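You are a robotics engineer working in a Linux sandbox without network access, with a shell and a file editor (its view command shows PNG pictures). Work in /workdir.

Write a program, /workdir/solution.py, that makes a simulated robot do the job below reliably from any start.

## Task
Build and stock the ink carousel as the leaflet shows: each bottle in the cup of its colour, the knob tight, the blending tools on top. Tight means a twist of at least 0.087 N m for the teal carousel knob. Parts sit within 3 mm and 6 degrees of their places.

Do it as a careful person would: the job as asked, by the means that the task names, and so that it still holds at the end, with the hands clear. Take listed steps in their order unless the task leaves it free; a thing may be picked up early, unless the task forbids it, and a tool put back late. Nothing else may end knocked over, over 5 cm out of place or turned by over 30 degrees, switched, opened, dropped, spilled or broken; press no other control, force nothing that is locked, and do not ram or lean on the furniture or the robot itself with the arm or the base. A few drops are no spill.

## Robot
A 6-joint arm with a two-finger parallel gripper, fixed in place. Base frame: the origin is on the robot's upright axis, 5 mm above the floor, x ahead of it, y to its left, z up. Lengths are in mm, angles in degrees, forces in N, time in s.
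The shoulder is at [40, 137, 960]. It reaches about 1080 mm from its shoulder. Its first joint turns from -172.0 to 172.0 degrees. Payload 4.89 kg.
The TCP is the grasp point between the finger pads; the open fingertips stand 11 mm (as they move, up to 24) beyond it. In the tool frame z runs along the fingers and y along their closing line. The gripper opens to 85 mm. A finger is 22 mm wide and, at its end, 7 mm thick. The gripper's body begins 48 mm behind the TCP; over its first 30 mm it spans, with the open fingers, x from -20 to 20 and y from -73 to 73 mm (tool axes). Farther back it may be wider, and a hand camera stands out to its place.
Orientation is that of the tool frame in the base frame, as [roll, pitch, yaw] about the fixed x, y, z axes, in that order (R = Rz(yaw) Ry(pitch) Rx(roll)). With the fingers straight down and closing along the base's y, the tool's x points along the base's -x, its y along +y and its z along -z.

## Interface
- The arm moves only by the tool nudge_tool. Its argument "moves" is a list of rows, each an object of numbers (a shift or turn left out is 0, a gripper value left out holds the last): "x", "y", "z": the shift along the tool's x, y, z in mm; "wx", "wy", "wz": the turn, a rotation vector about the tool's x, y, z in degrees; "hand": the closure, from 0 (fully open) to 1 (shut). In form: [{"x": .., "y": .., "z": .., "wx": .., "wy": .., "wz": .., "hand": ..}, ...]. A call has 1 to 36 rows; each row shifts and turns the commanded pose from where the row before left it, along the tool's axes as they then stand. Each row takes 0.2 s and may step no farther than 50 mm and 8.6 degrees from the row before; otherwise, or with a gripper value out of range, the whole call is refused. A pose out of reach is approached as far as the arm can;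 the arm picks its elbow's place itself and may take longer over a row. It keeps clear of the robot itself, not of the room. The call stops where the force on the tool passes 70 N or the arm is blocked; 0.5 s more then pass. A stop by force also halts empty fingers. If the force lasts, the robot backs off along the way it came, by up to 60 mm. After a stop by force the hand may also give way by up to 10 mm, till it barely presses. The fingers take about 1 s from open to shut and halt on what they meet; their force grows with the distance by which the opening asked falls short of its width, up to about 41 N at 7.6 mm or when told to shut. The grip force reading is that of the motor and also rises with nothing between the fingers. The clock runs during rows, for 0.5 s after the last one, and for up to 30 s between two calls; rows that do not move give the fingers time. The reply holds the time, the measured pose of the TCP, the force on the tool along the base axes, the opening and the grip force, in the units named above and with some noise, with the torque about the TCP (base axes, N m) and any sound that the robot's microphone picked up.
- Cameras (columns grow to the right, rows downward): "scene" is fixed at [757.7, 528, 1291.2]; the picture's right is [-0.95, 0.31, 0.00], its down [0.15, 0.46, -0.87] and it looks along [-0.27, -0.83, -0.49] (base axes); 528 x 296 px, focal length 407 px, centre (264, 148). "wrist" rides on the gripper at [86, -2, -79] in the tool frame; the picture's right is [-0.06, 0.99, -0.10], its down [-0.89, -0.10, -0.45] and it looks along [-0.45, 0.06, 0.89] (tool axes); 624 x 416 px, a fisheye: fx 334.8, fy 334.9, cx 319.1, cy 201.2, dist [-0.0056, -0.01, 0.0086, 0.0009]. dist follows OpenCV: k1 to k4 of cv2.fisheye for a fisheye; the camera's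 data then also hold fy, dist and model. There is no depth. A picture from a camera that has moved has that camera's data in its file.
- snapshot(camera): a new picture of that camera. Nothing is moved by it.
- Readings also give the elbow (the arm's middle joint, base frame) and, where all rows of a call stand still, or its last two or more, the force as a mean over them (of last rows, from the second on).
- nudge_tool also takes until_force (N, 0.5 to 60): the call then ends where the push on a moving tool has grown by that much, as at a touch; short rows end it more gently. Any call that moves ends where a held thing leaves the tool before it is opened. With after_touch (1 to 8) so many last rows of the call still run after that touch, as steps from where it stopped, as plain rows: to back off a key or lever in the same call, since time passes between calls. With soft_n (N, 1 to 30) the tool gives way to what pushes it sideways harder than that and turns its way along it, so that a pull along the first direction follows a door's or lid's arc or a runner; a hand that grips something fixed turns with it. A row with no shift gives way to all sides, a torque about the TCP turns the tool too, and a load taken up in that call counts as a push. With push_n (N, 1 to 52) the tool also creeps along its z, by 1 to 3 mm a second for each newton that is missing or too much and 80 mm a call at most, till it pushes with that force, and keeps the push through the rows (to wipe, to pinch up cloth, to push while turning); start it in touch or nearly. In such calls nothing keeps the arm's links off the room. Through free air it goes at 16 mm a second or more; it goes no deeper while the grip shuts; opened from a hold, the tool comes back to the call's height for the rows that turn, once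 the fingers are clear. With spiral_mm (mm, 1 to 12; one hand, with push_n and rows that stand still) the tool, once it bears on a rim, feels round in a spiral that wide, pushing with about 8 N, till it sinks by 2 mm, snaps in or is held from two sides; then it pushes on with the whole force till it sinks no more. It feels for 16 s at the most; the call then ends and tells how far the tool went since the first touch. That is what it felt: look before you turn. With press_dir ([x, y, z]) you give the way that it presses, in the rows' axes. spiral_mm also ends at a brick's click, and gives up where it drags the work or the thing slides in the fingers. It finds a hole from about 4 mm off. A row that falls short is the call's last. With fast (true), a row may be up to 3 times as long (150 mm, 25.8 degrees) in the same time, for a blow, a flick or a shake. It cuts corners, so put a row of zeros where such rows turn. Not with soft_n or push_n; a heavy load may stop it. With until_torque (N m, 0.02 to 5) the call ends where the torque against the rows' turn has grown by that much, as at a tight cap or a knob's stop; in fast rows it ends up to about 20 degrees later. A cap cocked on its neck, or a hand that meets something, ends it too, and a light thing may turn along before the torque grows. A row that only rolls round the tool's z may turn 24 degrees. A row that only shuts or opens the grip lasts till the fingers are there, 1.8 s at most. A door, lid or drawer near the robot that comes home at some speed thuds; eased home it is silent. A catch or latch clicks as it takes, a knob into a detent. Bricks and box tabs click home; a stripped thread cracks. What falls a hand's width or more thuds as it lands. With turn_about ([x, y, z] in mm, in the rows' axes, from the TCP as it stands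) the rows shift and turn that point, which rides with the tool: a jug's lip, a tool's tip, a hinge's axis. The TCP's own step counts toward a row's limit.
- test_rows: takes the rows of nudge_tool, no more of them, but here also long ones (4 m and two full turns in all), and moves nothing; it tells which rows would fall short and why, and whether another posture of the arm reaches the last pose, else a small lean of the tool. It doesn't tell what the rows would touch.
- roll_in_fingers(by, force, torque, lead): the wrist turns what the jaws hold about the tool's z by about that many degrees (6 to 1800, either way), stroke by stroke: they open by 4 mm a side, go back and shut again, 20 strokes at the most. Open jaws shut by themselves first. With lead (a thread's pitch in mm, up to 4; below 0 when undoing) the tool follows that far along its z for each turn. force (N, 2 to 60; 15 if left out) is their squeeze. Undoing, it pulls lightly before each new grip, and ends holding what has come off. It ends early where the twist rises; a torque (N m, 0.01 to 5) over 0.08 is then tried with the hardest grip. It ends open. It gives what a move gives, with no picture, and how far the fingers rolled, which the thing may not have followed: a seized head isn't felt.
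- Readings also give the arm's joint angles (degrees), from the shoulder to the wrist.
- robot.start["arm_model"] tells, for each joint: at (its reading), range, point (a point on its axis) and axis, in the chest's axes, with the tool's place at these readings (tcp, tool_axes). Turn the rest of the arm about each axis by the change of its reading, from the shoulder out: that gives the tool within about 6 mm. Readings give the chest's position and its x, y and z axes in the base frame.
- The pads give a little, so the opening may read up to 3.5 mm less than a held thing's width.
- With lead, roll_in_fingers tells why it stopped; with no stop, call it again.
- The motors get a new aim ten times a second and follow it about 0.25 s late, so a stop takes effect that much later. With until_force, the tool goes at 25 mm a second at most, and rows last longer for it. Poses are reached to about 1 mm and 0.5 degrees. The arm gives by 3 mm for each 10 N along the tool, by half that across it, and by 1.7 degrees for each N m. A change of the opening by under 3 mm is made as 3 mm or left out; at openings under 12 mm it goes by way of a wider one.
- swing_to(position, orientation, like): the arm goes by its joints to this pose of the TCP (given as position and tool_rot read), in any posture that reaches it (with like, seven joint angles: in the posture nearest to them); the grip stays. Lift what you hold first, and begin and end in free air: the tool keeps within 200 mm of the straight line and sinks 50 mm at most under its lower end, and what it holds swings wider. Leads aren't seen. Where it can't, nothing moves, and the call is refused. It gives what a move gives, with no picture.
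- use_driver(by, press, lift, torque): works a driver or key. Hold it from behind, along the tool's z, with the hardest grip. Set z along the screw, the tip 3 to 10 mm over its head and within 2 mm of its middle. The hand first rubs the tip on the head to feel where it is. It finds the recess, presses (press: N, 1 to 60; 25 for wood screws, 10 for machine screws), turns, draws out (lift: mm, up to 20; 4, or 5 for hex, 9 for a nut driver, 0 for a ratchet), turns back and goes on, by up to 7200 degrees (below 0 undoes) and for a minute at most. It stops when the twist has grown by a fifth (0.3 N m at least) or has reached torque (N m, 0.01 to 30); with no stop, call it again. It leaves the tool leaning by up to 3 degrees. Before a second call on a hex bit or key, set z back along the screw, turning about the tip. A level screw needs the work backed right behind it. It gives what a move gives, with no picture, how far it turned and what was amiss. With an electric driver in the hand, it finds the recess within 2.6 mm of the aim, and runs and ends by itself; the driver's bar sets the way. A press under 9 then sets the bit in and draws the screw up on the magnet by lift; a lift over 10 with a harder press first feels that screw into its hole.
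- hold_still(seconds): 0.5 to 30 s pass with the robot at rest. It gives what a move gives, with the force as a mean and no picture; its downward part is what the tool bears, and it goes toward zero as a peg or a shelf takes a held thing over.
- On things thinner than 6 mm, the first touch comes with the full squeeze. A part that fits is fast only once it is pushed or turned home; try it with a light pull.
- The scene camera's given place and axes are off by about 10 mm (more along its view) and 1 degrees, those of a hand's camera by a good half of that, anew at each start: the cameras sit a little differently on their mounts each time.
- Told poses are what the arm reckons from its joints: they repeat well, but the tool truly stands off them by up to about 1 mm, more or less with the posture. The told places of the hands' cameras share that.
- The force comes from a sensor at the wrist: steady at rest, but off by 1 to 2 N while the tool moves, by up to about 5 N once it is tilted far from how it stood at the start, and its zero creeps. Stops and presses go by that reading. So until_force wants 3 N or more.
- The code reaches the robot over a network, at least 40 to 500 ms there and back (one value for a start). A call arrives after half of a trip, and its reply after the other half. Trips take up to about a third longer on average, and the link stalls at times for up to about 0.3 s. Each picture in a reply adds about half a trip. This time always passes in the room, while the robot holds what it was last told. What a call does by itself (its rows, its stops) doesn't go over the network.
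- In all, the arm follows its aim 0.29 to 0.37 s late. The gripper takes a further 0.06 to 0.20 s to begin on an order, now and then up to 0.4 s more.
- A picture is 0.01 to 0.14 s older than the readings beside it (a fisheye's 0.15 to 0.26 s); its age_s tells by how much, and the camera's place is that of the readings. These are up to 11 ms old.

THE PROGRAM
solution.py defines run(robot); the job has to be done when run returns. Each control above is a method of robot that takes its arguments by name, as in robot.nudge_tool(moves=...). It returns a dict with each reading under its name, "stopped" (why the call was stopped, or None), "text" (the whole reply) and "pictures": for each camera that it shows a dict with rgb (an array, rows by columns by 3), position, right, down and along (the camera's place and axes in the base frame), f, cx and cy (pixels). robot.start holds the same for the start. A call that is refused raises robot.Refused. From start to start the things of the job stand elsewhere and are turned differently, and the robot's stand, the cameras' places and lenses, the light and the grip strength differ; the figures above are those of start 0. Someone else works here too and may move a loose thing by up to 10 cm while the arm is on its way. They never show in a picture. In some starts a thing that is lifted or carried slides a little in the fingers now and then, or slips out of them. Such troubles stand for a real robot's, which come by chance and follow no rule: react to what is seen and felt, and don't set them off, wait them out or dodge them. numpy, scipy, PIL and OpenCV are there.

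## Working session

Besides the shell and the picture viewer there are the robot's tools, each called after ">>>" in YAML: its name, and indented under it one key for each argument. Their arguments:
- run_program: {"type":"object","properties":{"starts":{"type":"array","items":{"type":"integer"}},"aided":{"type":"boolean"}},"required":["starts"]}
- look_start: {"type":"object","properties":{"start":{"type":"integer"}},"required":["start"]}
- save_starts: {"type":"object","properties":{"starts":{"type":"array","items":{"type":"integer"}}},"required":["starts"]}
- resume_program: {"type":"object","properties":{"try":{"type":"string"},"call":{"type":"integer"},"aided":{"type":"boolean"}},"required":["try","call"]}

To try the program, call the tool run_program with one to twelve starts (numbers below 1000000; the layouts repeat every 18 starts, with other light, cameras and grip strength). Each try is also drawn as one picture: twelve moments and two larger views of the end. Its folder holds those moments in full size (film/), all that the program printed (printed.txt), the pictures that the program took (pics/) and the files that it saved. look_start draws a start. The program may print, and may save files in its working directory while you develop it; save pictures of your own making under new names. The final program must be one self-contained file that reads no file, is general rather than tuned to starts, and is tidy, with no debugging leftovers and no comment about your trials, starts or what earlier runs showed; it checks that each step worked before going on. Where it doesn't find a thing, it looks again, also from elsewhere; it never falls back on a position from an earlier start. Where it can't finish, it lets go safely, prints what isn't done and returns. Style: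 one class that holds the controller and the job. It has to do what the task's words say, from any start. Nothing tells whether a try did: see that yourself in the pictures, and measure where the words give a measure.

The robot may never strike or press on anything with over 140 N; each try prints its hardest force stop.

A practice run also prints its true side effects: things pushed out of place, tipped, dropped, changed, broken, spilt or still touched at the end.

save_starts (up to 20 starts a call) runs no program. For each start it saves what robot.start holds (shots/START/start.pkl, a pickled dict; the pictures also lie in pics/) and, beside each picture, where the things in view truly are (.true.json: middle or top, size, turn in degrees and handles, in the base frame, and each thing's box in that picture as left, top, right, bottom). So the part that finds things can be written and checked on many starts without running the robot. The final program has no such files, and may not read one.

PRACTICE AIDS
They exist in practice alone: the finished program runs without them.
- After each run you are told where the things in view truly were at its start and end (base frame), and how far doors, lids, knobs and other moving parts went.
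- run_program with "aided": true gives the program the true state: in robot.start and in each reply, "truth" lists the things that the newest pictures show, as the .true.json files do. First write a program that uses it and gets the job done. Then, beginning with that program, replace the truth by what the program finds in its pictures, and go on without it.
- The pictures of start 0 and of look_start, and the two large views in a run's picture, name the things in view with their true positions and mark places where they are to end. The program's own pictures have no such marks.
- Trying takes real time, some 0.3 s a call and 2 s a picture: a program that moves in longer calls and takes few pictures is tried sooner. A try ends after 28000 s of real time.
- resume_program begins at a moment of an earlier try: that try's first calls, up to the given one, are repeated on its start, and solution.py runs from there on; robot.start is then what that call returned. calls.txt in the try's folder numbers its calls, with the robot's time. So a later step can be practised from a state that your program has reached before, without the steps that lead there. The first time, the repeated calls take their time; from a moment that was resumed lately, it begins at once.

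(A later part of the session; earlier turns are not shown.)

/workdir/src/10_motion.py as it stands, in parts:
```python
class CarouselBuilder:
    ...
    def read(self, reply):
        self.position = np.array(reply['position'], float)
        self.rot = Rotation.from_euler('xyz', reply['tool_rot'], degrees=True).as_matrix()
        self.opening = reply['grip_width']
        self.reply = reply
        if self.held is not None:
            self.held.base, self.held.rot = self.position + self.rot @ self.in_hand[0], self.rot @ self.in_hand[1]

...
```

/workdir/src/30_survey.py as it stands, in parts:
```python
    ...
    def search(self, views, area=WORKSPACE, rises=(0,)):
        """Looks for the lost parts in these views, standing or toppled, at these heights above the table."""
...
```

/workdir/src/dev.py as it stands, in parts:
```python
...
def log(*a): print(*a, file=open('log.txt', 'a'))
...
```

```bash
cd /workdir && cat src/dev.py; cat seg.py; ls; ls tries 2>/dev/null | tail -30; for s in 100 101 102 103 104; do python seg.py 022_start$s '^PLAN knob' 14 | cut -c1-130; done
```

```text
import pickle, time, traceback, copy
np.set_printoptions(suppress=True, precision=1, linewidth=250)
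DROP={}; LATE=16; SKIP=(); JAM=0; PUSH=(); OFF=0
#OPT
def log(*a): print(*a, file=open('log.txt', 'a'))
SK=('clock','position','tool_rot','force','mean force','torque','grip_width','grasp_force','elbow','chest position','chest axes','joint angles',"joints allow a turn about the tool's z of")
class Dev(CarouselBuilder):
    def __init__(s, robot):
        s.rng=np.random.default_rng(int(abs(robot.start['position'][0])*10)); s.pics=[]; s.truth=robot.start.get('truth',[]); super().__init__(robot)
    def tr(s,part):
        T=[t for t in s.truth if part.kind.split()[0] in t['name'] and part.name.split()[0] in t['name']]
        if not T: return ''
        t=min(T,key=lambda t:np.linalg.norm(s.middle(part)-t['centre']))
        return 'err %s tilt %s'%(s.middle(part)-t['centre'],t['tilt'])
    def snap(s):
        rep=s.robot.snapshot(camera='wrist'); c=rep['pictures']['wrist']; s.truth=rep.get('truth',[])
        s.pics.append(dict(c,rgb=None,p=s.position,R=s.rot,w=s.opening,state=(s.mount,s.table,s.scale,copy.deepcopy(s.parts)),held=[i for i,p in enumerate(s.parts) if p is s.held],truth=s.truth,by=traceback.extract_stack()[-2].name))
        return s.make_view(c,s.position,s.rot,s.opening)
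    def nudge(s,rows,**o):
        r=super().nudge(rows,**o)
        extra=[l[:200].replace("the force on the tool changed by as much as was asked; the commanded pose now lies on the row's line, as far along as the tool got",'FORCE') for l in s.reply['text'].split('\n') if l.split(':')[0] not in SK]
        if extra or 'until_torque' in o or len(rows)==1: log('      .',s.reply['clock'],s.position,'F',s.reply['force'],'T',s.reply['torque'][2],'w',s.opening,'j6',s.reply['joint angles'][-1],extra)
        if 'until_torque' in o:
            s.strokes+=1
            if s.strokes==JAM: return False
        return r
    def reachable(s,w):
        r=super().reachable(w)
        if not r:
            rows=s.rows_through(w,130,44)
            log('    unreachable',w[-1][0],s.attitude(*w[-1]),len(rows),s.robot.test_rows(moves=rows[:36])['text'][:170])
        return r
    def take_stock(s):
        super().take_stock(); log('stock mount',s.mount,'table %.1f scale %.4f'%(s.table,s.scale),[(t['foot_top_z'],t['size']) for t in s.truth[:1]],s.tr(s.foot))
    def plan(s,part,seat,*a):
        t=time.process_time(); r=super().plan(part,seat,*a)
        if s.quiet: return r
        log('PLAN',part.name,part.base,'r%.0f'%np.hypot(*part.base[:2]),'->',s.seat_place(seat,part.kind,np.eye(3)),'aside'*(not seat.carrier.mounted),r and [s.attitude(part.base,r[0])[[0,2]],s.attitude(s.foot.base,r[1])[[0,2]]],'%.1fs'%(time.process_time()-t),'pic',len(s.pics),'t',s.reply['clock']); return r
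    def refit(s,group,views,*a,**k):
        r=super().refit(group,views,*a,**k); by=traceback.extract_stack()[-2].name
        if by!='review': log('    refit',by,group[0].name,len(views),r,'sup %.2f %.0f'%s.support(group[0],views[:1],s.others(group[0])),s.tr(group[0]))
        return r
    def check_hold(s,view):
        p=s.held; a=s.support(p,[view]); b=p.base; r=super().check_hold(view); log('    hold',r,'w',s.opening,'sup %.2f %.0f'%a,s.tr(p),'pic',len(s.pics)-1,'' if b is p.base else 'NOTE slid %s'%(p.base-b)); return r
    def plan_push(s,part):
        t=time.process_time(); r=super().plan_push(part); log('NOTE push',part.name,s.middle(part),r and (r[0],s.attitude(r[0],r[1]),r[2]),'%.1fs'%(time.process_time()-t)); return r
    def bring(s,seat,rot):
        p=s.held
        if DROP and not hasattr(p,'dropped') and s.rng.random()<DROP.get(p.kind,0):
            p.dropped=True; rows=s.rows_through(s.way_to(*s.hover(seat,rot,seat.entry*s.scale+7))[:-2],30)
            k=int(s.rng.integers(2,min(len(rows),LATE)+1)); w=s.opening; rows=rows[:k]; rows[max(k-2,0)]['hand']=1-(w+7)/85.2
            s.nudge(rows); s.set_opening(w-7); log('NOTE drop',p.name,p.base,'k',k,'from post %.0f'%s.apart(p,s.foot)); return s.holding()
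        p.dropped=True
        return super().bring(seat,rot)
    def build_tier(s,steps):
        super().build_tier([x for x in steps if x[0].name.split()[0] not in SKIP])
    def read(s,r):
        super().read(r)
        if 'rolled' in r.get('text',''): log('NOTE roll',[l[:300] for l in r['text'].split('\n') if l.split(':')[0] not in SK],s.position,s.opening)
    def steady_force(s):
        f=super().steady_force(); log('      steady',f,'mean force' in s.reply,s.position); return f
    def check_stock(s):
        super().check_stock(); log('stock check',[p.name for p in s.parts if p.lost])
    def blocker(s,part,seats):
        t=time.process_time(); s.quiet=True; r=super().blocker(part,seats); s.quiet=False; log('NOTE blocker',r and r.name,'%.0fs'%(time.process_time()-t)); return r
    quiet=False; strokes=0
    def tighten(s,idle):
        if s.strokes==JAM: log('NOTE jam'); return True
        r=super().tighten(idle); log('NOTE tighten',r,'%.2f'%(s.twist()-idle),'above %.1f'%(s.held.base-s.seat_place(s.held.seat))[2]); return r
    def install(s,part):
        if part.name in PUSH and s.rng.random()<.5: s.inspect(part); s.push_clear(part)
        try: super().install(part)
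        except RuntimeError as e:
            if not DROP: raise
            log('NOTE GAVE UP',e,'pic',len(s.pics)-1)
            gone=[p for p in s.parts if p.lost]
            s.parts=[p for p in s.parts if not p.lost and p is not part]
            for p in gone+[part]: p.mounted=True
            if any(p.kind not in ('bottle','tool') for p in gone+[part]): raise
    def lower(s,seat,rot,*a):
        if OFF and seat.carrier.mounted:
            e=polar(s.rng.uniform(.5,1)*OFF,s.rng.uniform(0,360)); s.held.base=s.held.base+e; s.hold(s.held); log('  offset',e); s.settle(*s.hover(seat,rot,seat.entry*s.scale+7))
        p=s.held; r=super().lower(seat,rot,*a); log('  lower',r,p.base-s.seat_place(seat,p.kind,p.rot)); return r
    def find_lost(s,part):
        L=[p for p in s.parts if p.lost]
        if L: log('  LOST',[(p.name,s.tr(p)) for p in L],'pic',len(s.pics)-1)
        t=time.process_time(); super().find_lost(part); log('  took %.0fs'%(time.process_time()-t))
    def recognise(s,f,v):
        L=[p for p in s.parts if p.lost]; super().recognise(f,v)
        for p in L:
            if not p.lost: log('  FOUND',p.name,p.base,p.rot[:,2],'%.2f'%f.merit,s.tr(p),'pic',len(s.pics)-1)
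for _n in ('take','screw_down','seated','set_aside','find_carousel'):
    def _w(s,*a,_n=_n,**k):
        r=getattr(CarouselBuilder,_n)(s,*a,**k)
        if not r or _n in ('screw_down','set_aside'): log('  '+_n.upper(),r,'pic',len(s.pics)-1)
        return r
    setattr(Dev,_n,_w)
def run(robot):
    b=Dev(robot); build=b.build
    def wrapped():
        try: build(); log('DONE')
        except Exception: log('FAILED',traceback.format_exc()[-700:]); raise
    b.build=wrapped
    try: b.run()
    finally: pickle.dump(b.pics,open('log.pkl','wb')); log('cpu %.0f'%time.process_time())
import sys,re
run,key,n=sys.argv[1],sys.argv[2],int(sys.argv[3]); skip=int(sys.argv[4]) if len(sys.argv)>4 else 0
L=open('runs/%s/log.txt'%run).read().split('\n'); i=[k for k,l in enumerate(L) if re.search(key,l)][skip]
print('==',run); u=0
for l in L[i:]:
    if 'unreachable' in l:
        u+=1
        if u>1: continue
    else: u=0
    if 'track_carousel' in l or re.search(r'refit take .* 2 \[',l): continue
    print(re.sub(' +',' ',l.strip().replace('array','').replace('; the commanded pose is now the measured one','').replace('stopped in row','r'))[:190]); n-=1
    if not n: break
base.py
build.py
c1.py
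cal0.npy
devbase.py
drops.py
e1.py
e2.py
e3.py
e4.py
e5.py
ed.py
ends.py
geo.py
m1.py
m2.py
m3.py
meas.py
mont.py
off.py
pics
rep.py
runs
seg.py
shots
solution.py
src
src_v1
src_v2
src_v3
start0
survey_collect.py
t1.py
t10.py
t11.py
t12.py
t13.py
t14.py
t15.py
t16.py
t17.py
t18.py
t19.py
t2.py
t20.py
t21.py
t22.py
t3.py
t4.py
t5.py
t6.py
t7.py
t8.py
t9.py
v
== 022_start100
PLAN knob [ 559.6 -413.6 735.8] r696 -> [ 376.2 -562.6 901.7] [([-54., 0.]), ([-72., 0.])] 0.1s pic 123 t 1151.4
refit take knob 1 [0.5 0.4 0. ] sup 0.70 212
hold True w 27.9 sup 0.38 138 pic 125
hold True w 27.9 sup 0.24 138 pic 126
. 1186.2 [ 375.3 -563.4 935.5] F [0.3, 1.4, -0.1] T 0.07 w 27.9 j6 -0.4 ['r 7: FORCE']
lower True [-0.9 -0.6 8.4]
. 1191.3 [ 375.1 -563. 934.9] F [-2.4, 0.6, 2.4] T 0.04 w 27.9 j6 159.4 []
. 1220.7 [ 375. -563.3 934.7] F [1.0, 0.8, 2.8] T 0.04 w 28.8 j6 157.8 []
. 1251.8 [ 375.4 -563.3 933.8] F [1.5, 0.8, -2.0] T 0.02 w 28.8 j6 158.2 []
. 1281.7 [ 375.7 -563.6 933.7] F [1.6, 0.5, -0.1] T 0.05 w 28.4 j6 157.9 []
. 1305.2 [ 375.2 -563.6 932.9] F [1.1, 0.0, -2.1] T 0.05 w 29.3 j6 157.8 []
. 1336.0 [ 375.6 -563.7 930.8] F [3.9, -0.1, -0.5] T 0.04 w 27.9 j6 157.9 []
. 1364.0 [ 375.3 -563.5 929.5] F [1.5, 0.1, 0.1] T 0.04 w 28.8 j6 157.5 []
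. 1392.2 [ 375.4 -563.3 929.6] F [1.8, 0.3, 0.0] T 0.02 w 28.8 j6 157.8 []
== 022_start101
PLAN knob [ 828.4 -383.2 742.6] r913 -> [ 584.2 -430. 897.7] [([-36., 0.]), ([-54., 0.])] 0.1s pic 108 t 883.5
refit take knob 1 [ 0.3 -0.2 0. ] sup 0.80 219
hold True w 26.8 sup 0.76 141 pic 110
hold True w 26.8 sup 0.68 145 pic 111
. 913.4 [ 583.7 -430.7 933.9] F [0.3, -0.1, 1.0] T 0.01 w 26.8 j6 3.1 ['r 6: FORCE']
lower True [-0.3 -0.5 9.4]
. 921.0 [ 583.3 -428.8 933.6] F [-3.2, 4.7, 1.1] T 0.05 w 26.8 j6 163.2 []
. 948.2 [ 586. -430.4 930.9] F [4.3, 2.8, 2.1] T 0.02 w 27.2 j6 157.9 []
. 975.4 [ 586. -430.2 931. ] F [4.1, 0.6, 0.6] T 0.01 w 26.4 j6 158.0 []
. 1003.2 [ 583.9 -430.6 929.7] F [0.3, 1.0, -2.0] T -0.02 w 27.2 j6 158.5 []
. 1028.4 [ 583.1 -430.4 928.3] F [-2.6, 2.3, 0.6] T 0.01 w 26.8 j6 158.2 []
. 1049.7 [ 583.1 -430.3 928.6] F [-2.5, 2.6, 1.1] T 0.01 w 26.8 j6 158.0 []
. 1081.9 [ 582.7 -429.9 926.7] F [-2.5, 2.0, 0.6] T 0.03 w 27.2 j6 157.8 []
. 1108.0 [ 583.9 -430.8 925. ] F [2.2, 3.9, 0.6] T 0.01 w 26.4 j6 158.1 []
== 022_start102
PLAN knob [ 528.8 -440.9 731.2] r689 -> [ 351.7 -657.3 880.1] [([-54., 0.]), ([-81., 0.])] 0.1s pic 113 t 895.5
refit take knob 1 [0.7 0.4 0. ] sup 0.68 233
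hold True w 25.1 sup 0.61 153 pic 115
hold True w 25.1 sup 0.54 148 pic 116
. 923.3 [ 351.3 -658.1 914.8] F [-1.0, 0.0, 1.2] T 0.02 w 25.1 j6 4.4 ['r 6: FORCE']
lower True [-0.5 -0.6 8.6]
. 928.6 [ 351.5 -657. 914.1] F [-0.5, 2.9, 1.1] T 0.02 w 25.1 j6 164.3 []
. 954.7 [ 352. -657.8 913.6] F [2.1, -1.3, 3.0] T 0.03 w 25.5 j6 158.2 []
. 980.9 [ 350.3 -658.9 911.5] F [-2.0, -1.0, 0.5] T 0.02 w 25.8 j6 157.9 []
. 1007.2 [ 351.7 -658.4 910.6] F [-0.9, -0.4, -1.9] T 0.0 w 25.1 j6 157.7 []
. 1035.3 [ 351.1 -657.2 910.2] F [-0.8, 0.1, 0.7] T 0.02 w 25.8 j6 157.7 []
. 1066.1 [ 351.4 -658. 909.4] F [-0.7, 0.7, 0.7] T 0.0 w 25.5 j6 158.1 []
. 1092.5 [ 351.7 -658.6 908.2] F [-1.3, -0.7, 0.5] T 0.03 w 25.5 j6 157.6 []
. 1117.1 [ 351.4 -658.4 907. ] F [-0.6, -0.6, -1.2] T 0.02 w 25.8 j6 157.6 []
== 022_start103
PLAN knob [ 576.5 -705.8 745.5] r911 -> [ 435.7 -637.6 901.2] [([-63., 0.]), ([-72., 0.])] 0.1s pic 107 t 846.9
refit take knob 1 [ 0.6 -0.4 0. ] sup 0.77 212
hold True w 27.2 sup 0.49 150 pic 109
hold True w 27.2 sup 0.51 149 pic 110
. 878.0 [ 434.5 -638.3 937.7] F [-2.8, 0.3, 0.3] T -0.02 w 27.2 j6 1.8 ['r 6: FORCE']
lower True [-1.1 -0.5 9. ]
. 882.0 [ 434. -638. 937.4] F [-0.1, -0.4, 0.2] T 0.01 w 27.2 j6 62.0 ['r 9: the torque grew by the amount asked']
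. 882.9 [ 434. -638. 937.4] F [0.2, -0.5, -0.3] T 0.06 w 27.2 j6 62.4 []
. 883.9 [ 434. -638. 937.4] F [0.3, 0.0, 0.2] T 0.03 w 27.2 j6 62.9 []
. 884.9 [ 434. -638. 937.4] F [0.5, 0.2, 0.5] T 0.02 w 27.2 j6 63.3 []
. 885.9 [ 433.9 -638. 937.4] F [0.5, -0.2, 0.2] T 0.0 w 27.2 j6 64.4 []
. 886.9 [ 434. -638. 937.4] F [-0.2, -0.3, 0.3] T 0.02 w 27.2 j6 65.0 []
. 887.8 [ 434. -638. 937.4] F [-0.7, 0.3, -0.3] T 0.01 w 27.2 j6 65.4 []
. 888.8 [ 434. -638. 937.4] F [-0.1, -0.1, 0.0] T 0.03 w 27.2 j6 65.9 []
== 022_start104
PLAN knob [ 428.5 -586.1 740. ] r726 -> [ 209.3 -509.5 895.4] [([-72., 0.]), ([-90., 0.])] 0.1s pic 107 t 802.2
refit take knob 1 [0.4 0.5 0. ] sup 0.78 209
hold True w 27.0 sup 0.67 136 pic 109
hold True w 27.0 sup 0.54 132 pic 110
. 829.3 [ 208.5 -509.5 930.4] F [-2.1, -0.6, 0.2] T 0.0 w 27.0 j6 1.5 ['r 6: FORCE']
lower True [-0.8 0.3 9.5]
. 834.8 [ 209. -507.9 929.7] F [-1.0, 5.6, 0.8] T 0.01 w 27.0 j6 161.8 []
. 858.4 [ 209.7 -510.1 928.8] F [4.6, -3.4, 2.0] T 0.01 w 26.2 j6 158.1 []
. 885.4 [ 209.8 -510. 928.2] F [1.9, -0.4, 0.5] T 0.01 w 27.4 j6 158.3 []
. 915.2 [ 207.7 -511.5 927.1] F [-2.4, -4.7, -0.5] T 0.02 w 26.2 j6 157.9 []
. 941.8 [ 209.9 -508.3 926.4] F [2.4, 3.8, -0.3] T 0.02 w 27.4 j6 157.8 []
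. 967.8 [ 207.8 -510.7 925.7] F [-3.4, -5.3, -0.3] T 0.03 w 27.0 j6 157.9 []
. 996.3 [ 210.9 -507.9 925.3] F [5.5, 4.7, 1.2] T 0.03 w 26.2 j6 157.9 []
. 1016.8 [ 210.3 -508.1 924.8] F [-0.3, -3.3, -0.8] T -0.02 w 27.4 j6 -62.9 ['r 10: the torque grew by the amount asked']
```

```bash
cd /workdir && cat > t23.py <<'E'
import glob,re,sys
for f in sorted(glob.glob('runs/*/log.txt')):
    if len(sys.argv)>1 and f[5:8]<sys.argv[1]: continue
    L=open(f).read().split('\n')
    sc=[re.search(r'scale ([\d.]+)',l).group(1) for l in L if l.startswith('stock mount')]
    on=False; off=''; tz=[]
    for i,l in enumerate(L):
        if l.startswith('PLAN'): on=l.startswith('PLAN knob') and 'aside' not in l; off=''
        if on and 'offset' in l: off=l.strip()
        if on and l.strip().startswith('lower'):
            nxt=[x for x in L[i+1:i+400] if 'SCREW_DOWN' in x][:1]
            ti=[x for x in L[i+1:i+400] if 'NOTE tighten' in x][-1:]
            print(f[5:-8],sc,off,re.sub(' +',' ',l.strip()),'|',re.sub(' +',' ',L[i+1].split('] F')[-1])[:28],'|',nxt and nxt[0].split()[1],ti and ti[0].split('above')[-1])
E
python t23.py; python seg.py 024_start15 '^PLAN knob' 14; python seg.py 024_start16 '^PLAN knob' 14
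```

```text
018_start0 ['0.9404']  lower True [-0. 0.1 9.1] |  [-5.6, 1.7, 2.4] T 0.0 w 26 | True []
018_start25 ['0.9638']  lower True [-0.4 -0. 9.9] |  [-1.9, 2.9, 3.9] T 0.03 w 2 | True []
019_start1 ['0.9657']  lower True [-0.5 -0.4 9.2] |  [-3.9, 2.2, 1.3] T 0.04 w 2 | True []
019_start13 ['0.9741']  lower True [-0.8 -0.2 9. ] |  [-2.9, 1.7, 4.9] T 0.02 w 2 | True []
019_start14 ['0.9663']  lower True [-0.4 -0.3 9.2] |  [-1.7, 4.2, 3.2] T 0.03 w 2 | True []
019_start3 ['0.9626']  lower True [-0.7 -0.2 10.5] |  [-1.2, 3.7, 3.7] T -0.01 w  | True []
019_start4 ['0.9857']  lower True [-0.8 -0.3 8.3] |  [-2.9, 1.0, 1.8] T 0.0 w 27 | True []
019_start5 ['0.9681']  lower True [-0.3 -0.2 9.7] |  [-5.4, 4.2, 1.2] T 0.0 w 26 | True []
019_start6 ['0.9678']  lower True [-0. -0.3 8. ] |  [-3.2, 0.8, 2.7] T 0.02 w 2 | True []
019_start8 ['0.9887']  lower True [ 0.1 -0.4 8.8] |  [-3.0, -2.5, 3.7] T 0.02 w  | True []
020_start10 ['1.0362']  lower True [ 0.2 -0.1 9.9] |  [3.4, -3.7, 3.8] T -0.01 w  | True []
020_start11 ['0.9687']  lower True [-0.4 0.6 11.5] |  [-3.1, 5.3, 1.4] T 0.06 w 2 | True []
020_start12 ['0.9280']  lower True [-0.9 -0.7 9.7] |  [-2.4, 1.1, 3.7] T 0.01 w 2 | True []
020_start2 ['0.9415']  lower True [-0.8 -0.3 9.7] |  [-4.6, 3.2, 0.9] T 0.01 w 2 | True []
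021_start1 ['0.9656']  lower True [-0.5 0. 8.4] |  [-3.4, 0.3, 2.4] T 0.04 w 2 | False  0.4
021_start1 ['0.9656']  lower True [ 0.6 0.1 -0.1] |  refit track_carousel small  | True  0.4
021_start1 ['0.9656']  lower True [-0.1 0.2 8.4] |  [-0.3, -1.1, 3.5] T 0.04 w  | True  0.4
021_start13 ['0.9752']  lower True [ 0.3 -0.4 9.2] |  [-2.4, 4.0, 3.6] T 0.02 w 2 | False []
021_start13 ['0.9752']  lower True [-0.5 0. 1.9] |  refit track_carousel small  | [] []
021_start13 ['0.9752']  lower False [-0.2 -0.5 -7.7] |  [-0.5, 2.0, 0.1] T 0.0 w 27 | [] []
021_start4 ['0.9854']  lower True [ 0.1 -0.5 10.9] |  [-0.4, 5.3, 2.4] T 0.01 w 2 | False  1.3
021_start4 ['0.9854']  lower True [-0.5 -0.2 0.6] |  refit track_carousel small  | True  1.3
021_start4 ['0.9854']  lower True [0. 0. 8.4] |  [-0.3, -0.9, 3.7] T 0.01 w  | True  1.3
022_start100 ['1.0367']  lower True [-0.9 -0.6 8.4] |  [-2.4, 0.6, 2.4] T 0.04 w 2 | True  1.2
022_start101 ['0.9695']  lower True [-0.3 -0.5 9.4] |  [-3.2, 4.7, 1.1] T 0.05 w 2 | True  -0.6
022_start102 ['0.9308']  lower True [-0.5 -0.6 8.6] |  [-0.5, 2.9, 1.1] T 0.02 w 2 | True  0.0
022_start103 ['0.9730']  lower True [-1.1 -0.5 9. ] |  [-0.1, -0.4, 0.2] T 0.01 w  | True  0.5
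022_start104 ['0.9712']  lower True [-0.8 0.3 9.5] |  [-1.0, 5.6, 0.8] T 0.01 w 2 | True  -0.5
022_start105 ['1.0321']  lower True [-0.3 0.2 11.9] |  [-3.6, -0.2, 2.6] T 0.02 w  | True  1.5
022_start106 ['1.0634']  lower True [-0.3 -0.2 9.9] |  [-3.8, 2.4, 1.8] T 0.01 w 2 | True  1.6
022_start107 ['1.0219']  lower True [-0.8 -0.5 10.6] |  [-4.5, 6.0, 3.4] T 0.0 w 28 | True  -0.4
022_start108 ['0.9423']  lower True [-0. -0.6 8.8] |  [-4.9, 3.2, 3.3] T 0.02 w 2 | True  -0.2
023_start18 ['0.9368']  lower True [-0.4 0.8 9.5] |  [-2.9, 0.9, 3.0] T 0.0 w 25 | True  -0.3
023_start19 ['0.9683']  lower True [-0.2 -0.9 8.1] |  [-3.6, -2.0, 1.0] T 0.04 w  | True  0.6
023_start20 ['0.9415']  lower True [ 0. -0.5 9.3] |  [-3.0, 4.0, 1.6] T 0.01 w 2 | True  -0.8
023_start21 ['0.9603']  lower True [-1.1 -0.3 10. ] |  [-3.7, 3.3, 2.8] T 0.0 w 26 | True  -0.3
023_start22 ['0.9854']  lower True [-0.7 -0.2 10.5] |  [-3.7, 6.0, 3.8] T 0.02 w 2 | True  1.2
023_start26 ['0.9858']  lower True [-0.4 -0.3 8.6] |  [-4.0, -1.5, 3.6] T 0.0 w 2 | True  0.9
023_start30 ['0.9289']  lower True [-0.6 0. 8.1] |  [-1.8, 1.1, 2.2] T 0.0 w 25 | True  0.1
024_start13 ['0.9743'] offset [-2.   0.6  0. ] lower True [-0.1 0.1 11.7] |  [-0.9, -0.5, 3.1] T 0.0 w 2 | False []
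024_start15 ['1.0324'] offset [-0.9 -0.9  0. ] lower True [ 0.1 -0.7 12. ] |  [-4.5, 0.1, 2.8] T 0.02 w 2 | False []
024_start16 ['1.0648'] offset [-2.   1.4  0. ] lower True [ 0.3 -0.4 12.8] |  [-1.9, -0.2, 4.0] T 0.01 w  | False []
024_start18 ['0.9364'] offset [-1.3 -1.3  0. ] lower True [ 0. 0. 11.4] |  [-0.2, -0.4, 3.2] T 0.01 w  | False []
024_start5 ['0.9684'] offset [2.1 0.2 0. ] lower True [ 0.2 0.4 12.2] |  [2.7, 5.1, 2.6] T 0.01 w 26 | True  -0.1
024_start6 ['0.9679'] offset [-1.2 -0.6  0. ] lower True [ 0.3 -0.2 11.8] |  [-5.1, -0.2, 4.1] T 0.01 w  | False []
024_start6 ['0.9679'] offset [-2.1  0.6  0. ] lower True [-0.3 0.4 11.9] |  [-1.7, -0.6, 2.0] T 0.0 w 2 | False []
== 024_start15
PLAN knob [ 824.1 -585.7 742. ] r1011 -> [ 444. -548.8 907.2] None 0.1s pic 69 t 735.1
PLAN knob [ 824. -585.9 742. ] r1011 -> [ 592.8 -399.8 742. ] aside [([-36., -15.]), ([-45., -15.])] 0.1s pic 71 t 742.6
refit take knob 1 [0.6 0.1 0. ] sup 0.78 248
hold True w 28.8 sup 0.70 168 pic 73
hold True w 28.8 sup 0.79 168 pic 74
steady [ 0.6 0.9 -0.2] True [ 588.7 -396.1 777.2]
. 788.8 [ 589. -396.4 770.6] F [-0.5, 0.8, 1.1] T 0.0 w 28.8 j6 -3.9 ['r 5: FORCE']
lower True [-0.1 -0.1 0.2]
SET_ASIDE True pic 74
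PLAN knob [ 593.2 -399.7 742. ] r715 -> [ 444.5 -548.6 907.2] [([-45., 0.]), ([-63., 0.])] 0.1s pic 77 t 800.9
refit take knob 1 [-0. -0. 0.] sup 0.69 244
hold True w 28.8 sup 0.59 175 pic 79
hold True w 28.8 sup 0.64 176 pic 80
offset [-0.9 -0.9 0. ]
== 024_start16
PLAN knob [644.7 18.4 729.8] r645 -> [ 649.4 -202.9 900.2] [([36., 0.]), ([-27., 0.])] 0.1s pic 75 t 622.1
refit take knob 1 [-0.4 0.7 0. ] sup 0.66 245
hold True w 29.9 sup 0.43 181 pic 77
hold True w 29.9 sup 0.38 175 pic 78
offset [-2. 1.4 0. ]
steady [-0.1 -0.5 -0.3] True [ 651.4 -204.5 947.2]
. 663.0 [ 651.4 -204.7 940.3] F [-0.4, 0.0, -0.4] T 0.0 w 29.9 j6 -4.6 ['r 6: FORCE']
lower True [ 0.3 -0.4 12.8]
. 670.4 [ 650.9 -204.9 940.2] F [-1.9, -0.2, 4.0] T 0.01 w 29.9 j6 163.9 []
. 672.6 [ 650.9 -204.9 940.2] F [-0.4, 0.3, -1.3] T -0.01 w 39.6 j6 164.1 ['heard: thud']
SCREW_DOWN False pic 78
LOST [('brown bottle', 'err [-39.5 -39.5 -0.8] tilt 0'), ('knob', '')] pic 79
FOUND brown bottle [ 838. -199.8 729.8] [0. 0. 1.] 0.71 err [-0. 0.2 -0.8] tilt 0 pic 82
FOUND knob [ 844.8 -293.1 752. ] [ 0. 0. -1.] 0.64 pic 82
```

```bash
cd /workdir && for s in 18 13 16 15; do echo $s; grep -n -B4 -A1 'push_n' runs/024_start$s/calls.txt | head -7 | cut -c1-200; done; grep -n -B3 -A1 'push_n' runs/022_start100/calls.txt | head -5 | cut -c1-200;  python seg.py 024_start15 'offset \[-0.9 -0.9' 14; grep -rn "spiral" runs/*/printed.txt | head -5 | cut -c1-400
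```

```text
18
13
16
15
== 024_start15
offset [-0.9 -0.9 0. ]
steady [-1.1 0.1 -0.2] True [ 445.6 -547.9 953.7]
. 837.8 [ 445.3 -548.2 946.2] F [-1.8, 0.4, 1.3] T 0.01 w 28.8 j6 -3.3 ['r 6: FORCE']
lower True [ 0.1 -0.7 12. ]
. 843.4 [ 444.6 -548.2 945.1] F [-4.5, 0.1, 2.8] T 0.02 w 28.8 j6 164.9 []
. 845.7 [ 444.6 -548.1 945.1] F [-0.7, 0.8, 0.3] T 0.02 w 38.9 j6 165.0 ['heard: thud, thud, thud, thud']
SCREW_DOWN False pic 80
LOST [('knob', '')] pic 81
FAILED ile "solution.py", line 1686, in install
try: super().install(part)
~~~~~~~~~~~~~~~^^^^^^
File "solution.py", line 1519, in install
done = self.transfer(part, seat)
File "solution.py", line 1417, in transfer
```

```bash
cd /workdir && head -3 runs/024_start18/calls.txt; grep -n -E ' (59[0-9]|60[0-9]|610)\.' runs/024_start18/calls.txt; echo; grep -E ' (56[0-9]|570)\.' runs/024_start13/calls.txt; echo;  grep -E ' (66[0-9]|670)\.' runs/024_start16/calls.txt; echo;  grep -E ' (92[0-9])\.' runs/022_start102/calls.txt; grep -rn -i "spiral\|felt\|sank" runs/01[01]*/printed.txt | head -5 | cut -c1-500
```

```text
1 0.1 s test_rows
2 2.4 s nudge_tool
3 2.4 s snapshot
402:402 594.3 s nudge_tool
403:403 594.3 s snapshot
404:404 596.5 s nudge_tool
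405:405 596.5 s snapshot
406:406 598.3 s nudge_tool
407:407 599.6 s nudge_tool
408:408 600.9 s nudge_tool
409:409 602.2 s nudge_tool
410:410 603.3 s hold_still
411:411 604.9 s nudge_tool
412:412 610.0 s nudge_tool

347 560.8 s nudge_tool
348 560.9 s snapshot
349 562.7 s nudge_tool
350 563.9 s hold_still
351 565.7 s nudge_tool
352 570.8 s nudge_tool

405 660.1 s nudge_tool
406 661.2 s hold_still
407 663.0 s nudge_tool
408 670.4 s nudge_tool

497 920.6 s nudge_tool
498 920.8 s snapshot
499 923.3 s nudge_tool
500 928.6 s nudge_tool
```

```bash
cd /workdir && cat > solution.py <<'E'
import numpy as np
SK=('clock','tool_rot','grasp_force','elbow','chest position','chest axes','joint angles',"joints allow a turn about the tool's z of")
def run(robot):
    def n(tag,rows,**o):
        r=robot.nudge_tool(moves=rows,**o)
        if tag: print(tag,r['clock'],[l for l in r['text'].split('\n') if l.split(':')[0] not in SK])
        return r
    S={'x':0}
    print(robot.start['position'])
    n('spiral',[S]*3,push_n=8,spiral_mm=4)
    n('',[{'z':-4}]*2+[S]*2)
    n('touch',[{'z':2.5}]*5,until_force=4.5)
    n('spiral',[S]*3,push_n=8,spiral_mm=4)
    for x,y in((2.8,0),(0,-3),(-1,1)):
        n('',[{'z':-4}]*2+[S]*2+[{'x':x,'y':y},S,S])
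        n('touch',[{'z':2.5}]*5,until_force=4.5)
        n('spiral',[S]*3,push_n=6,spiral_mm=4)
E
```

```text
(no output)
```

>>> resume_program:
  try: "024_start13"
  call: 351

```text
start 13: the program ran to its end; ended at 629 s after 13 calls; force stops 0; side effects: cr knob is still touched; picture: runs/025_start13/film.png
truly, at the start (base frame, mm): carousel foot middle [433.0, -639.0, 829.0], turned -138.0 degrees; large carousel tray middle [255.0, -697.0, 763.0], turned -166.0 degrees; black spacer tube middle [186.0, -974.0, 775.0], turned 114.0 degrees; small carousel tray middle [53.0, -828.0, 759.0], turned 147.0 degrees; brass glide ring middle [599.0, -477.0, 749.0], turned -26.0 degrees; brass glide ring middle [645.0, -653.0, 749.0], turned -71.0 degrees; sealed red ink bottle middle [714.0, -604.0, 780.0], turned -5.0 degrees; sealed orange ink bottle middle [298.0, -905.0, 780.0], turned 92.0 degrees; sealed yellow ink bottle middle [329.0, -509.0, 780.0], turned -108.0 degrees; sealed green ink bottle middle [493.0, -541.0, 780.0], turned 47.0 degrees; sealed teal ink bottle middle [86.0, -956.0, 780.0], turned -122.0 degrees; sealed blue ink bottle middle [274.0, -860.0, 780.0], turned -133.0 degrees; sealed purple ink bottle middle [487.0, -460.0, 780.0], turned 138.0 degrees; sealed pink ink bottle middle [787.0, -660.0, 780.0], turned 125.0 degrees; sealed brown ink bottle middle [395.0, -481.0, 780.0], turned -69.0 degrees; sealed grey ink bottle middle [642.0, -575.0, 780.0], turned 106.0 degrees
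truly, at the end (base frame, mm): carousel foot middle [427.0, -642.0, 829.0], turned -142.0 degrees; large carousel tray middle [426.0, -641.0, 787.0], turned -161.0 degrees; black spacer tube middle [426.0, -642.0, 835.0], turned 127.0 degrees; small carousel tray middle [427.0, -641.0, 888.0], turned 170.0 degrees; sealed red ink bottle middle [714.0, -604.0, 780.0], turned -5.0 degrees; sealed orange ink bottle middle [298.0, -905.0, 780.0], turned 92.0 degrees; sealed yellow ink bottle middle [329.0, -509.0, 780.0], turned -108.0 degrees; sealed green ink bottle middle [493.0, -541.0, 780.0], turned 47.0 degrees; sealed teal ink bottle middle [86.0, -956.0, 780.0], turned -122.0 degrees; sealed blue ink bottle middle [274.0, -860.0, 780.0], turned -133.0 degrees; sealed purple ink bottle middle [479.0, -678.0, 810.0], turned 128.0 degrees; sealed pink ink bottle middle [491.0, -641.0, 810.0], turned 91.0 degrees; sealed brown ink bottle middle [395.0, -481.0, 780.0], turned -69.0 degrees; sealed grey ink bottle middle [642.0, -575.0, 780.0], turned 106.0 degrees; wooden blending tool middle [385.0, -797.0, 782.0], turned 124.0 degrees; wooden blending tool middle [554.0, -544.0, 782.0], turned 48.0 degrees
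6]', 'mean force: [-0.65, 1.56, 8.06]', 'torque: [0.01, -0.39, 0.01]', 'grip_width: 27.1', 'the tool went since the first touch: [-3.5, -0.6, -3.1]']
touch 586.7 ['position: [431.7, -639.2, 936.4]', 'force: [-2.0, 2.6, -2.8]', 'torque: [-0.06, -0.29, 0.02]', 'grip_width: 26.8', "stopped in row 5: the force on the tool changed by as much as was asked; the commanded pose now lies on the row's line, as far along as the tool got"]
spiral 604.0 ['position: [431.2, -639.1, 936.2]', 'force: [4.4, 3.9, 8.2]', 'mean force: [-0.09, 1.12, 8.16]', 'torque: [0.02, -0.16, 0.01]', 'grip_width: 26.8', 'the tool went since the first touch: [-0.5, 0.1, -0.2]']
touch 607.5 ['position: [428.1, -637.4, 936.0]', 'force: [-1.0, -2.3, -0.4]', 'torque: [-0.1, -0.21, 0.01]', 'grip_width: 26.8', "stopped in row 4: the force on the tool changed by as much as was asked; the commanded pose now lies on the row's line, as far along as the tool got"]
spiral 612.2 ['position: [428.1, -637.6, 935.9]', 'force: [-2.4, 1.9, 0.3]', 'mean force: [-0.94, -0.88, 6.02]', 'torque: [0.01, -0.19, 0.01]', 'grip_width: 26.8', 'the tool went since the first touch: [0.0, -0.2, 0.0]', 'stopped in row 3: it sank and bears again, or is held from two sides; the commanded pose is now the measured one']
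touch 616.2 ['position: [424.4, -640.3, 936.1]', 'force: [-3.8, 2.0, -5.2]', 'torque: [0.04, 0.07, -0.01]', 'grip_width: 26.8', "stopped in row 5: the force on the tool changed by as much as was asked; the commanded pose now lies on the row's line, as far along as the tool got"]
spiral 620.6 ['position: [424.1, -640.0, 936.0]', 'force: [0.9, 0.1, -2.6]', 'mean force: [-1.89, 1.32, 5.7]', 'torque: [-0.02, 0.14, 0.0]', 'grip_width: 26.8', 'the tool went since the first touch: [-0.2, 0.2, -0.1]', 'stopped in row 3: it sank and bears again, or is held from two sides; the commanded pose is now the measured one']
touch 624.7 ['position: [426.0, -641.4, 936.1]', 'force: [3.2, 0.7, -2.7]', 'torque: [-0.17, 0.11, 0.02]', 'grip_width: 26.4', "stopped in row 5: the force on the tool changed by as much as was asked; the commanded pose now lies on the row's line, as far along as the tool got"]
spiral 629.4 ['position: [426.1, -641.3, 936.0]', 'force: [-3.5, -0.8, -1.8]', 'mean force: [1.09, 1.56, 5.89]', 'torque: [0.06, -0.16, 0.01]', 'grip_width: 26.4', 'the tool went since the first touch: [0.1, 0.1, -0.1]', 'stopped in row 3: it sank and bears again, or is held from two sides; the commanded pose is now the measured one']
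```

```bash
cd /workdir && head -2 runs/025_start13/printed.txt | cut -c1-600; cat > solution.py <<'E'
import numpy as np
SK=('clock','tool_rot','grasp_force','elbow','chest position','chest axes','joint angles',"joints allow a turn about the tool's z of",'torque','grip_width')
def run(robot):
    def n(tag,rows,**o):
        r=robot.nudge_tool(moves=rows,**o)
        if tag: print(tag,r['clock'],[l[:60] for l in r['text'].split('\n') if l.split(':')[0] not in SK],file=open('log.txt','a'))
        return r
    S={'x':0}
    from scipy.spatial.transform import Rotation
    R=Rotation.from_euler('xyz',robot.start['tool_rot'],degrees=True).as_matrix()
    d=np.array([-3.5,-0.6,0])/3.55@R
    for k in range(8):
        r=n('pull',[{'z':-1}]*4+[S]*2,until_force=4)
        if r['stopped']: 
            n('back',[{'z':1}]*5,until_force=4); break
        n('',[{'x':d[0]*.9,'y':d[1]*.9},S,S])
        n('touch',[{'z':2.5}]*5,until_force=4.5)
        n('still',[S]*4)
E
```

```text
[435.1, -638.5, 939.4]
spiral 583.0 ['position: [431.7, -639.2, 936.3]', 'force: [-1.5, 2.3, 8.6]', 'mean force: [-0.65, 1.56, 8.06]', 'torque: [0.01, -0.39, 0.01]', 'grip_width: 27.1', 'the tool went since the first touch: [-3.5, -0.6, -3.1]']
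```

>>> resume_program:
  try: "024_start13"
  call: 351

```text
start 13: the program ran to its end; ended at 588 s after 14 calls; force stops 0; side effects: cr knob is still touched; picture: runs/026_start13/film.png
truly, at the start (base frame, mm): carousel foot middle [433.0, -639.0, 829.0], turned -138.0 degrees; large carousel tray middle [255.0, -697.0, 763.0], turned -166.0 degrees; black spacer tube middle [186.0, -974.0, 775.0], turned 114.0 degrees; small carousel tray middle [53.0, -828.0, 759.0], turned 147.0 degrees; brass glide ring middle [599.0, -477.0, 749.0], turned -26.0 degrees; brass glide ring middle [645.0, -653.0, 749.0], turned -71.0 degrees; sealed red ink bottle middle [714.0, -604.0, 780.0], turned -5.0 degrees; sealed orange ink bottle middle [298.0, -905.0, 780.0], turned 92.0 degrees; sealed yellow ink bottle middle [329.0, -509.0, 780.0], turned -108.0 degrees; sealed green ink bottle middle [493.0, -541.0, 780.0], turned 47.0 degrees; sealed teal ink bottle middle [86.0, -956.0, 780.0], turned -122.0 degrees; sealed blue ink bottle middle [274.0, -860.0, 780.0], turned -133.0 degrees; sealed purple ink bottle middle [487.0, -460.0, 780.0], turned 138.0 degrees; sealed pink ink bottle middle [787.0, -660.0, 780.0], turned 125.0 degrees; sealed brown ink bottle middle [395.0, -481.0, 780.0], turned -69.0 degrees; sealed grey ink bottle middle [642.0, -575.0, 780.0], turned 106.0 degrees
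truly, at the end (base frame, mm): carousel foot middle [433.0, -639.0, 829.0], turned -138.0 degrees; large carousel tray middle [433.0, -639.0, 787.0], turned -157.0 degrees; black spacer tube middle [433.0, -638.0, 835.0], turned 132.0 degrees; small carousel tray middle [433.0, -638.0, 888.0], turned 174.0 degrees; sealed red ink bottle middle [714.0, -604.0, 780.0], turned -5.0 degrees; sealed orange ink bottle middle [298.0, -905.0, 780.0], turned 92.0 degrees; sealed yellow ink bottle middle [329.0, -509.0, 780.0], turned -108.0 degrees; sealed green ink bottle middle [493.0, -541.0, 780.0], turned 47.0 degrees; sealed teal ink bottle middle [86.0, -956.0, 780.0], turned -122.0 degrees; sealed blue ink bottle middle [274.0, -860.0, 780.0], turned -133.0 degrees; sealed purple ink bottle middle [488.0, -671.0, 810.0], turned 132.0 degrees; sealed pink ink bottle middle [498.0, -633.0, 810.0], turned 95.0 degrees; sealed brown ink bottle middle [395.0, -481.0, 780.0], turned -69.0 degrees; sealed grey ink bottle middle [642.0, -575.0, 780.0], turned 106.0 degrees; wooden blending tool middle [385.0, -797.0, 782.0], turned 124.0 degrees; wooden blending tool middle [554.0, -544.0, 782.0], turned 48.0 degrees
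```

```bash
cd /workdir && cat runs/026_start13/log.txt
```

```text
pull 567.8 ['position: [435.1, -638.5, 943.6]', 'force: [-0.2, 0.3, 0.1]', 'mean force: [-0.13, 0.21, -0.11]']
touch 570.6 ['position: [434.1, -639.1, 938.7]', 'force: [-0.4, 0.6, 0.4]', 'stopped in row 4: the force on the tool changed by as much a']
still 572.1 ['position: [434.1, -639.1, 938.7]', 'force: [-0.4, 0.1, 0.4]', 'mean force: [-0.48, 0.37, 0.23]']
pull 574.0 ['position: [434.3, -639.0, 942.9]', 'force: [-0.3, 0.4, 0.0]', 'mean force: [-0.13, 0.45, 0.17]']
touch 576.8 ['position: [433.9, -638.9, 938.8]', 'force: [-0.6, 0.4, 0.5]', 'stopped in row 4: the force on the tool changed by as much a']
still 578.4 ['position: [433.9, -638.8, 938.9]', 'force: [-0.5, 0.4, 0.2]', 'mean force: [-0.62, 0.32, 0.26]']
pull 580.3 ['position: [434.0, -640.0, 942.9]', 'force: [0.1, 0.4, -0.2]', 'mean force: [0.09, 0.28, 0.01]']
touch 583.2 ['position: [433.1, -639.2, 936.4]', 'force: [-0.1, 0.5, 0.2]', 'stopped in row 5: the force on the tool changed by as much a']
still 584.7 ['position: [433.1, -639.2, 936.4]', 'force: [0.4, 0.7, 0.3]', 'mean force: [0.03, 0.48, 0.53]']
pull 586.1 ['position: [433.1, -639.2, 936.6]', 'force: [-0.4, 0.6, 0.2]', 'stopped in row 4: the force on the tool changed by as much a']
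back 587.5 ['position: [433.1, -639.2, 936.5]', 'force: [0.0, 0.4, 0.8]', 'stopped in row 4: the force on the tool changed by as much a']
```

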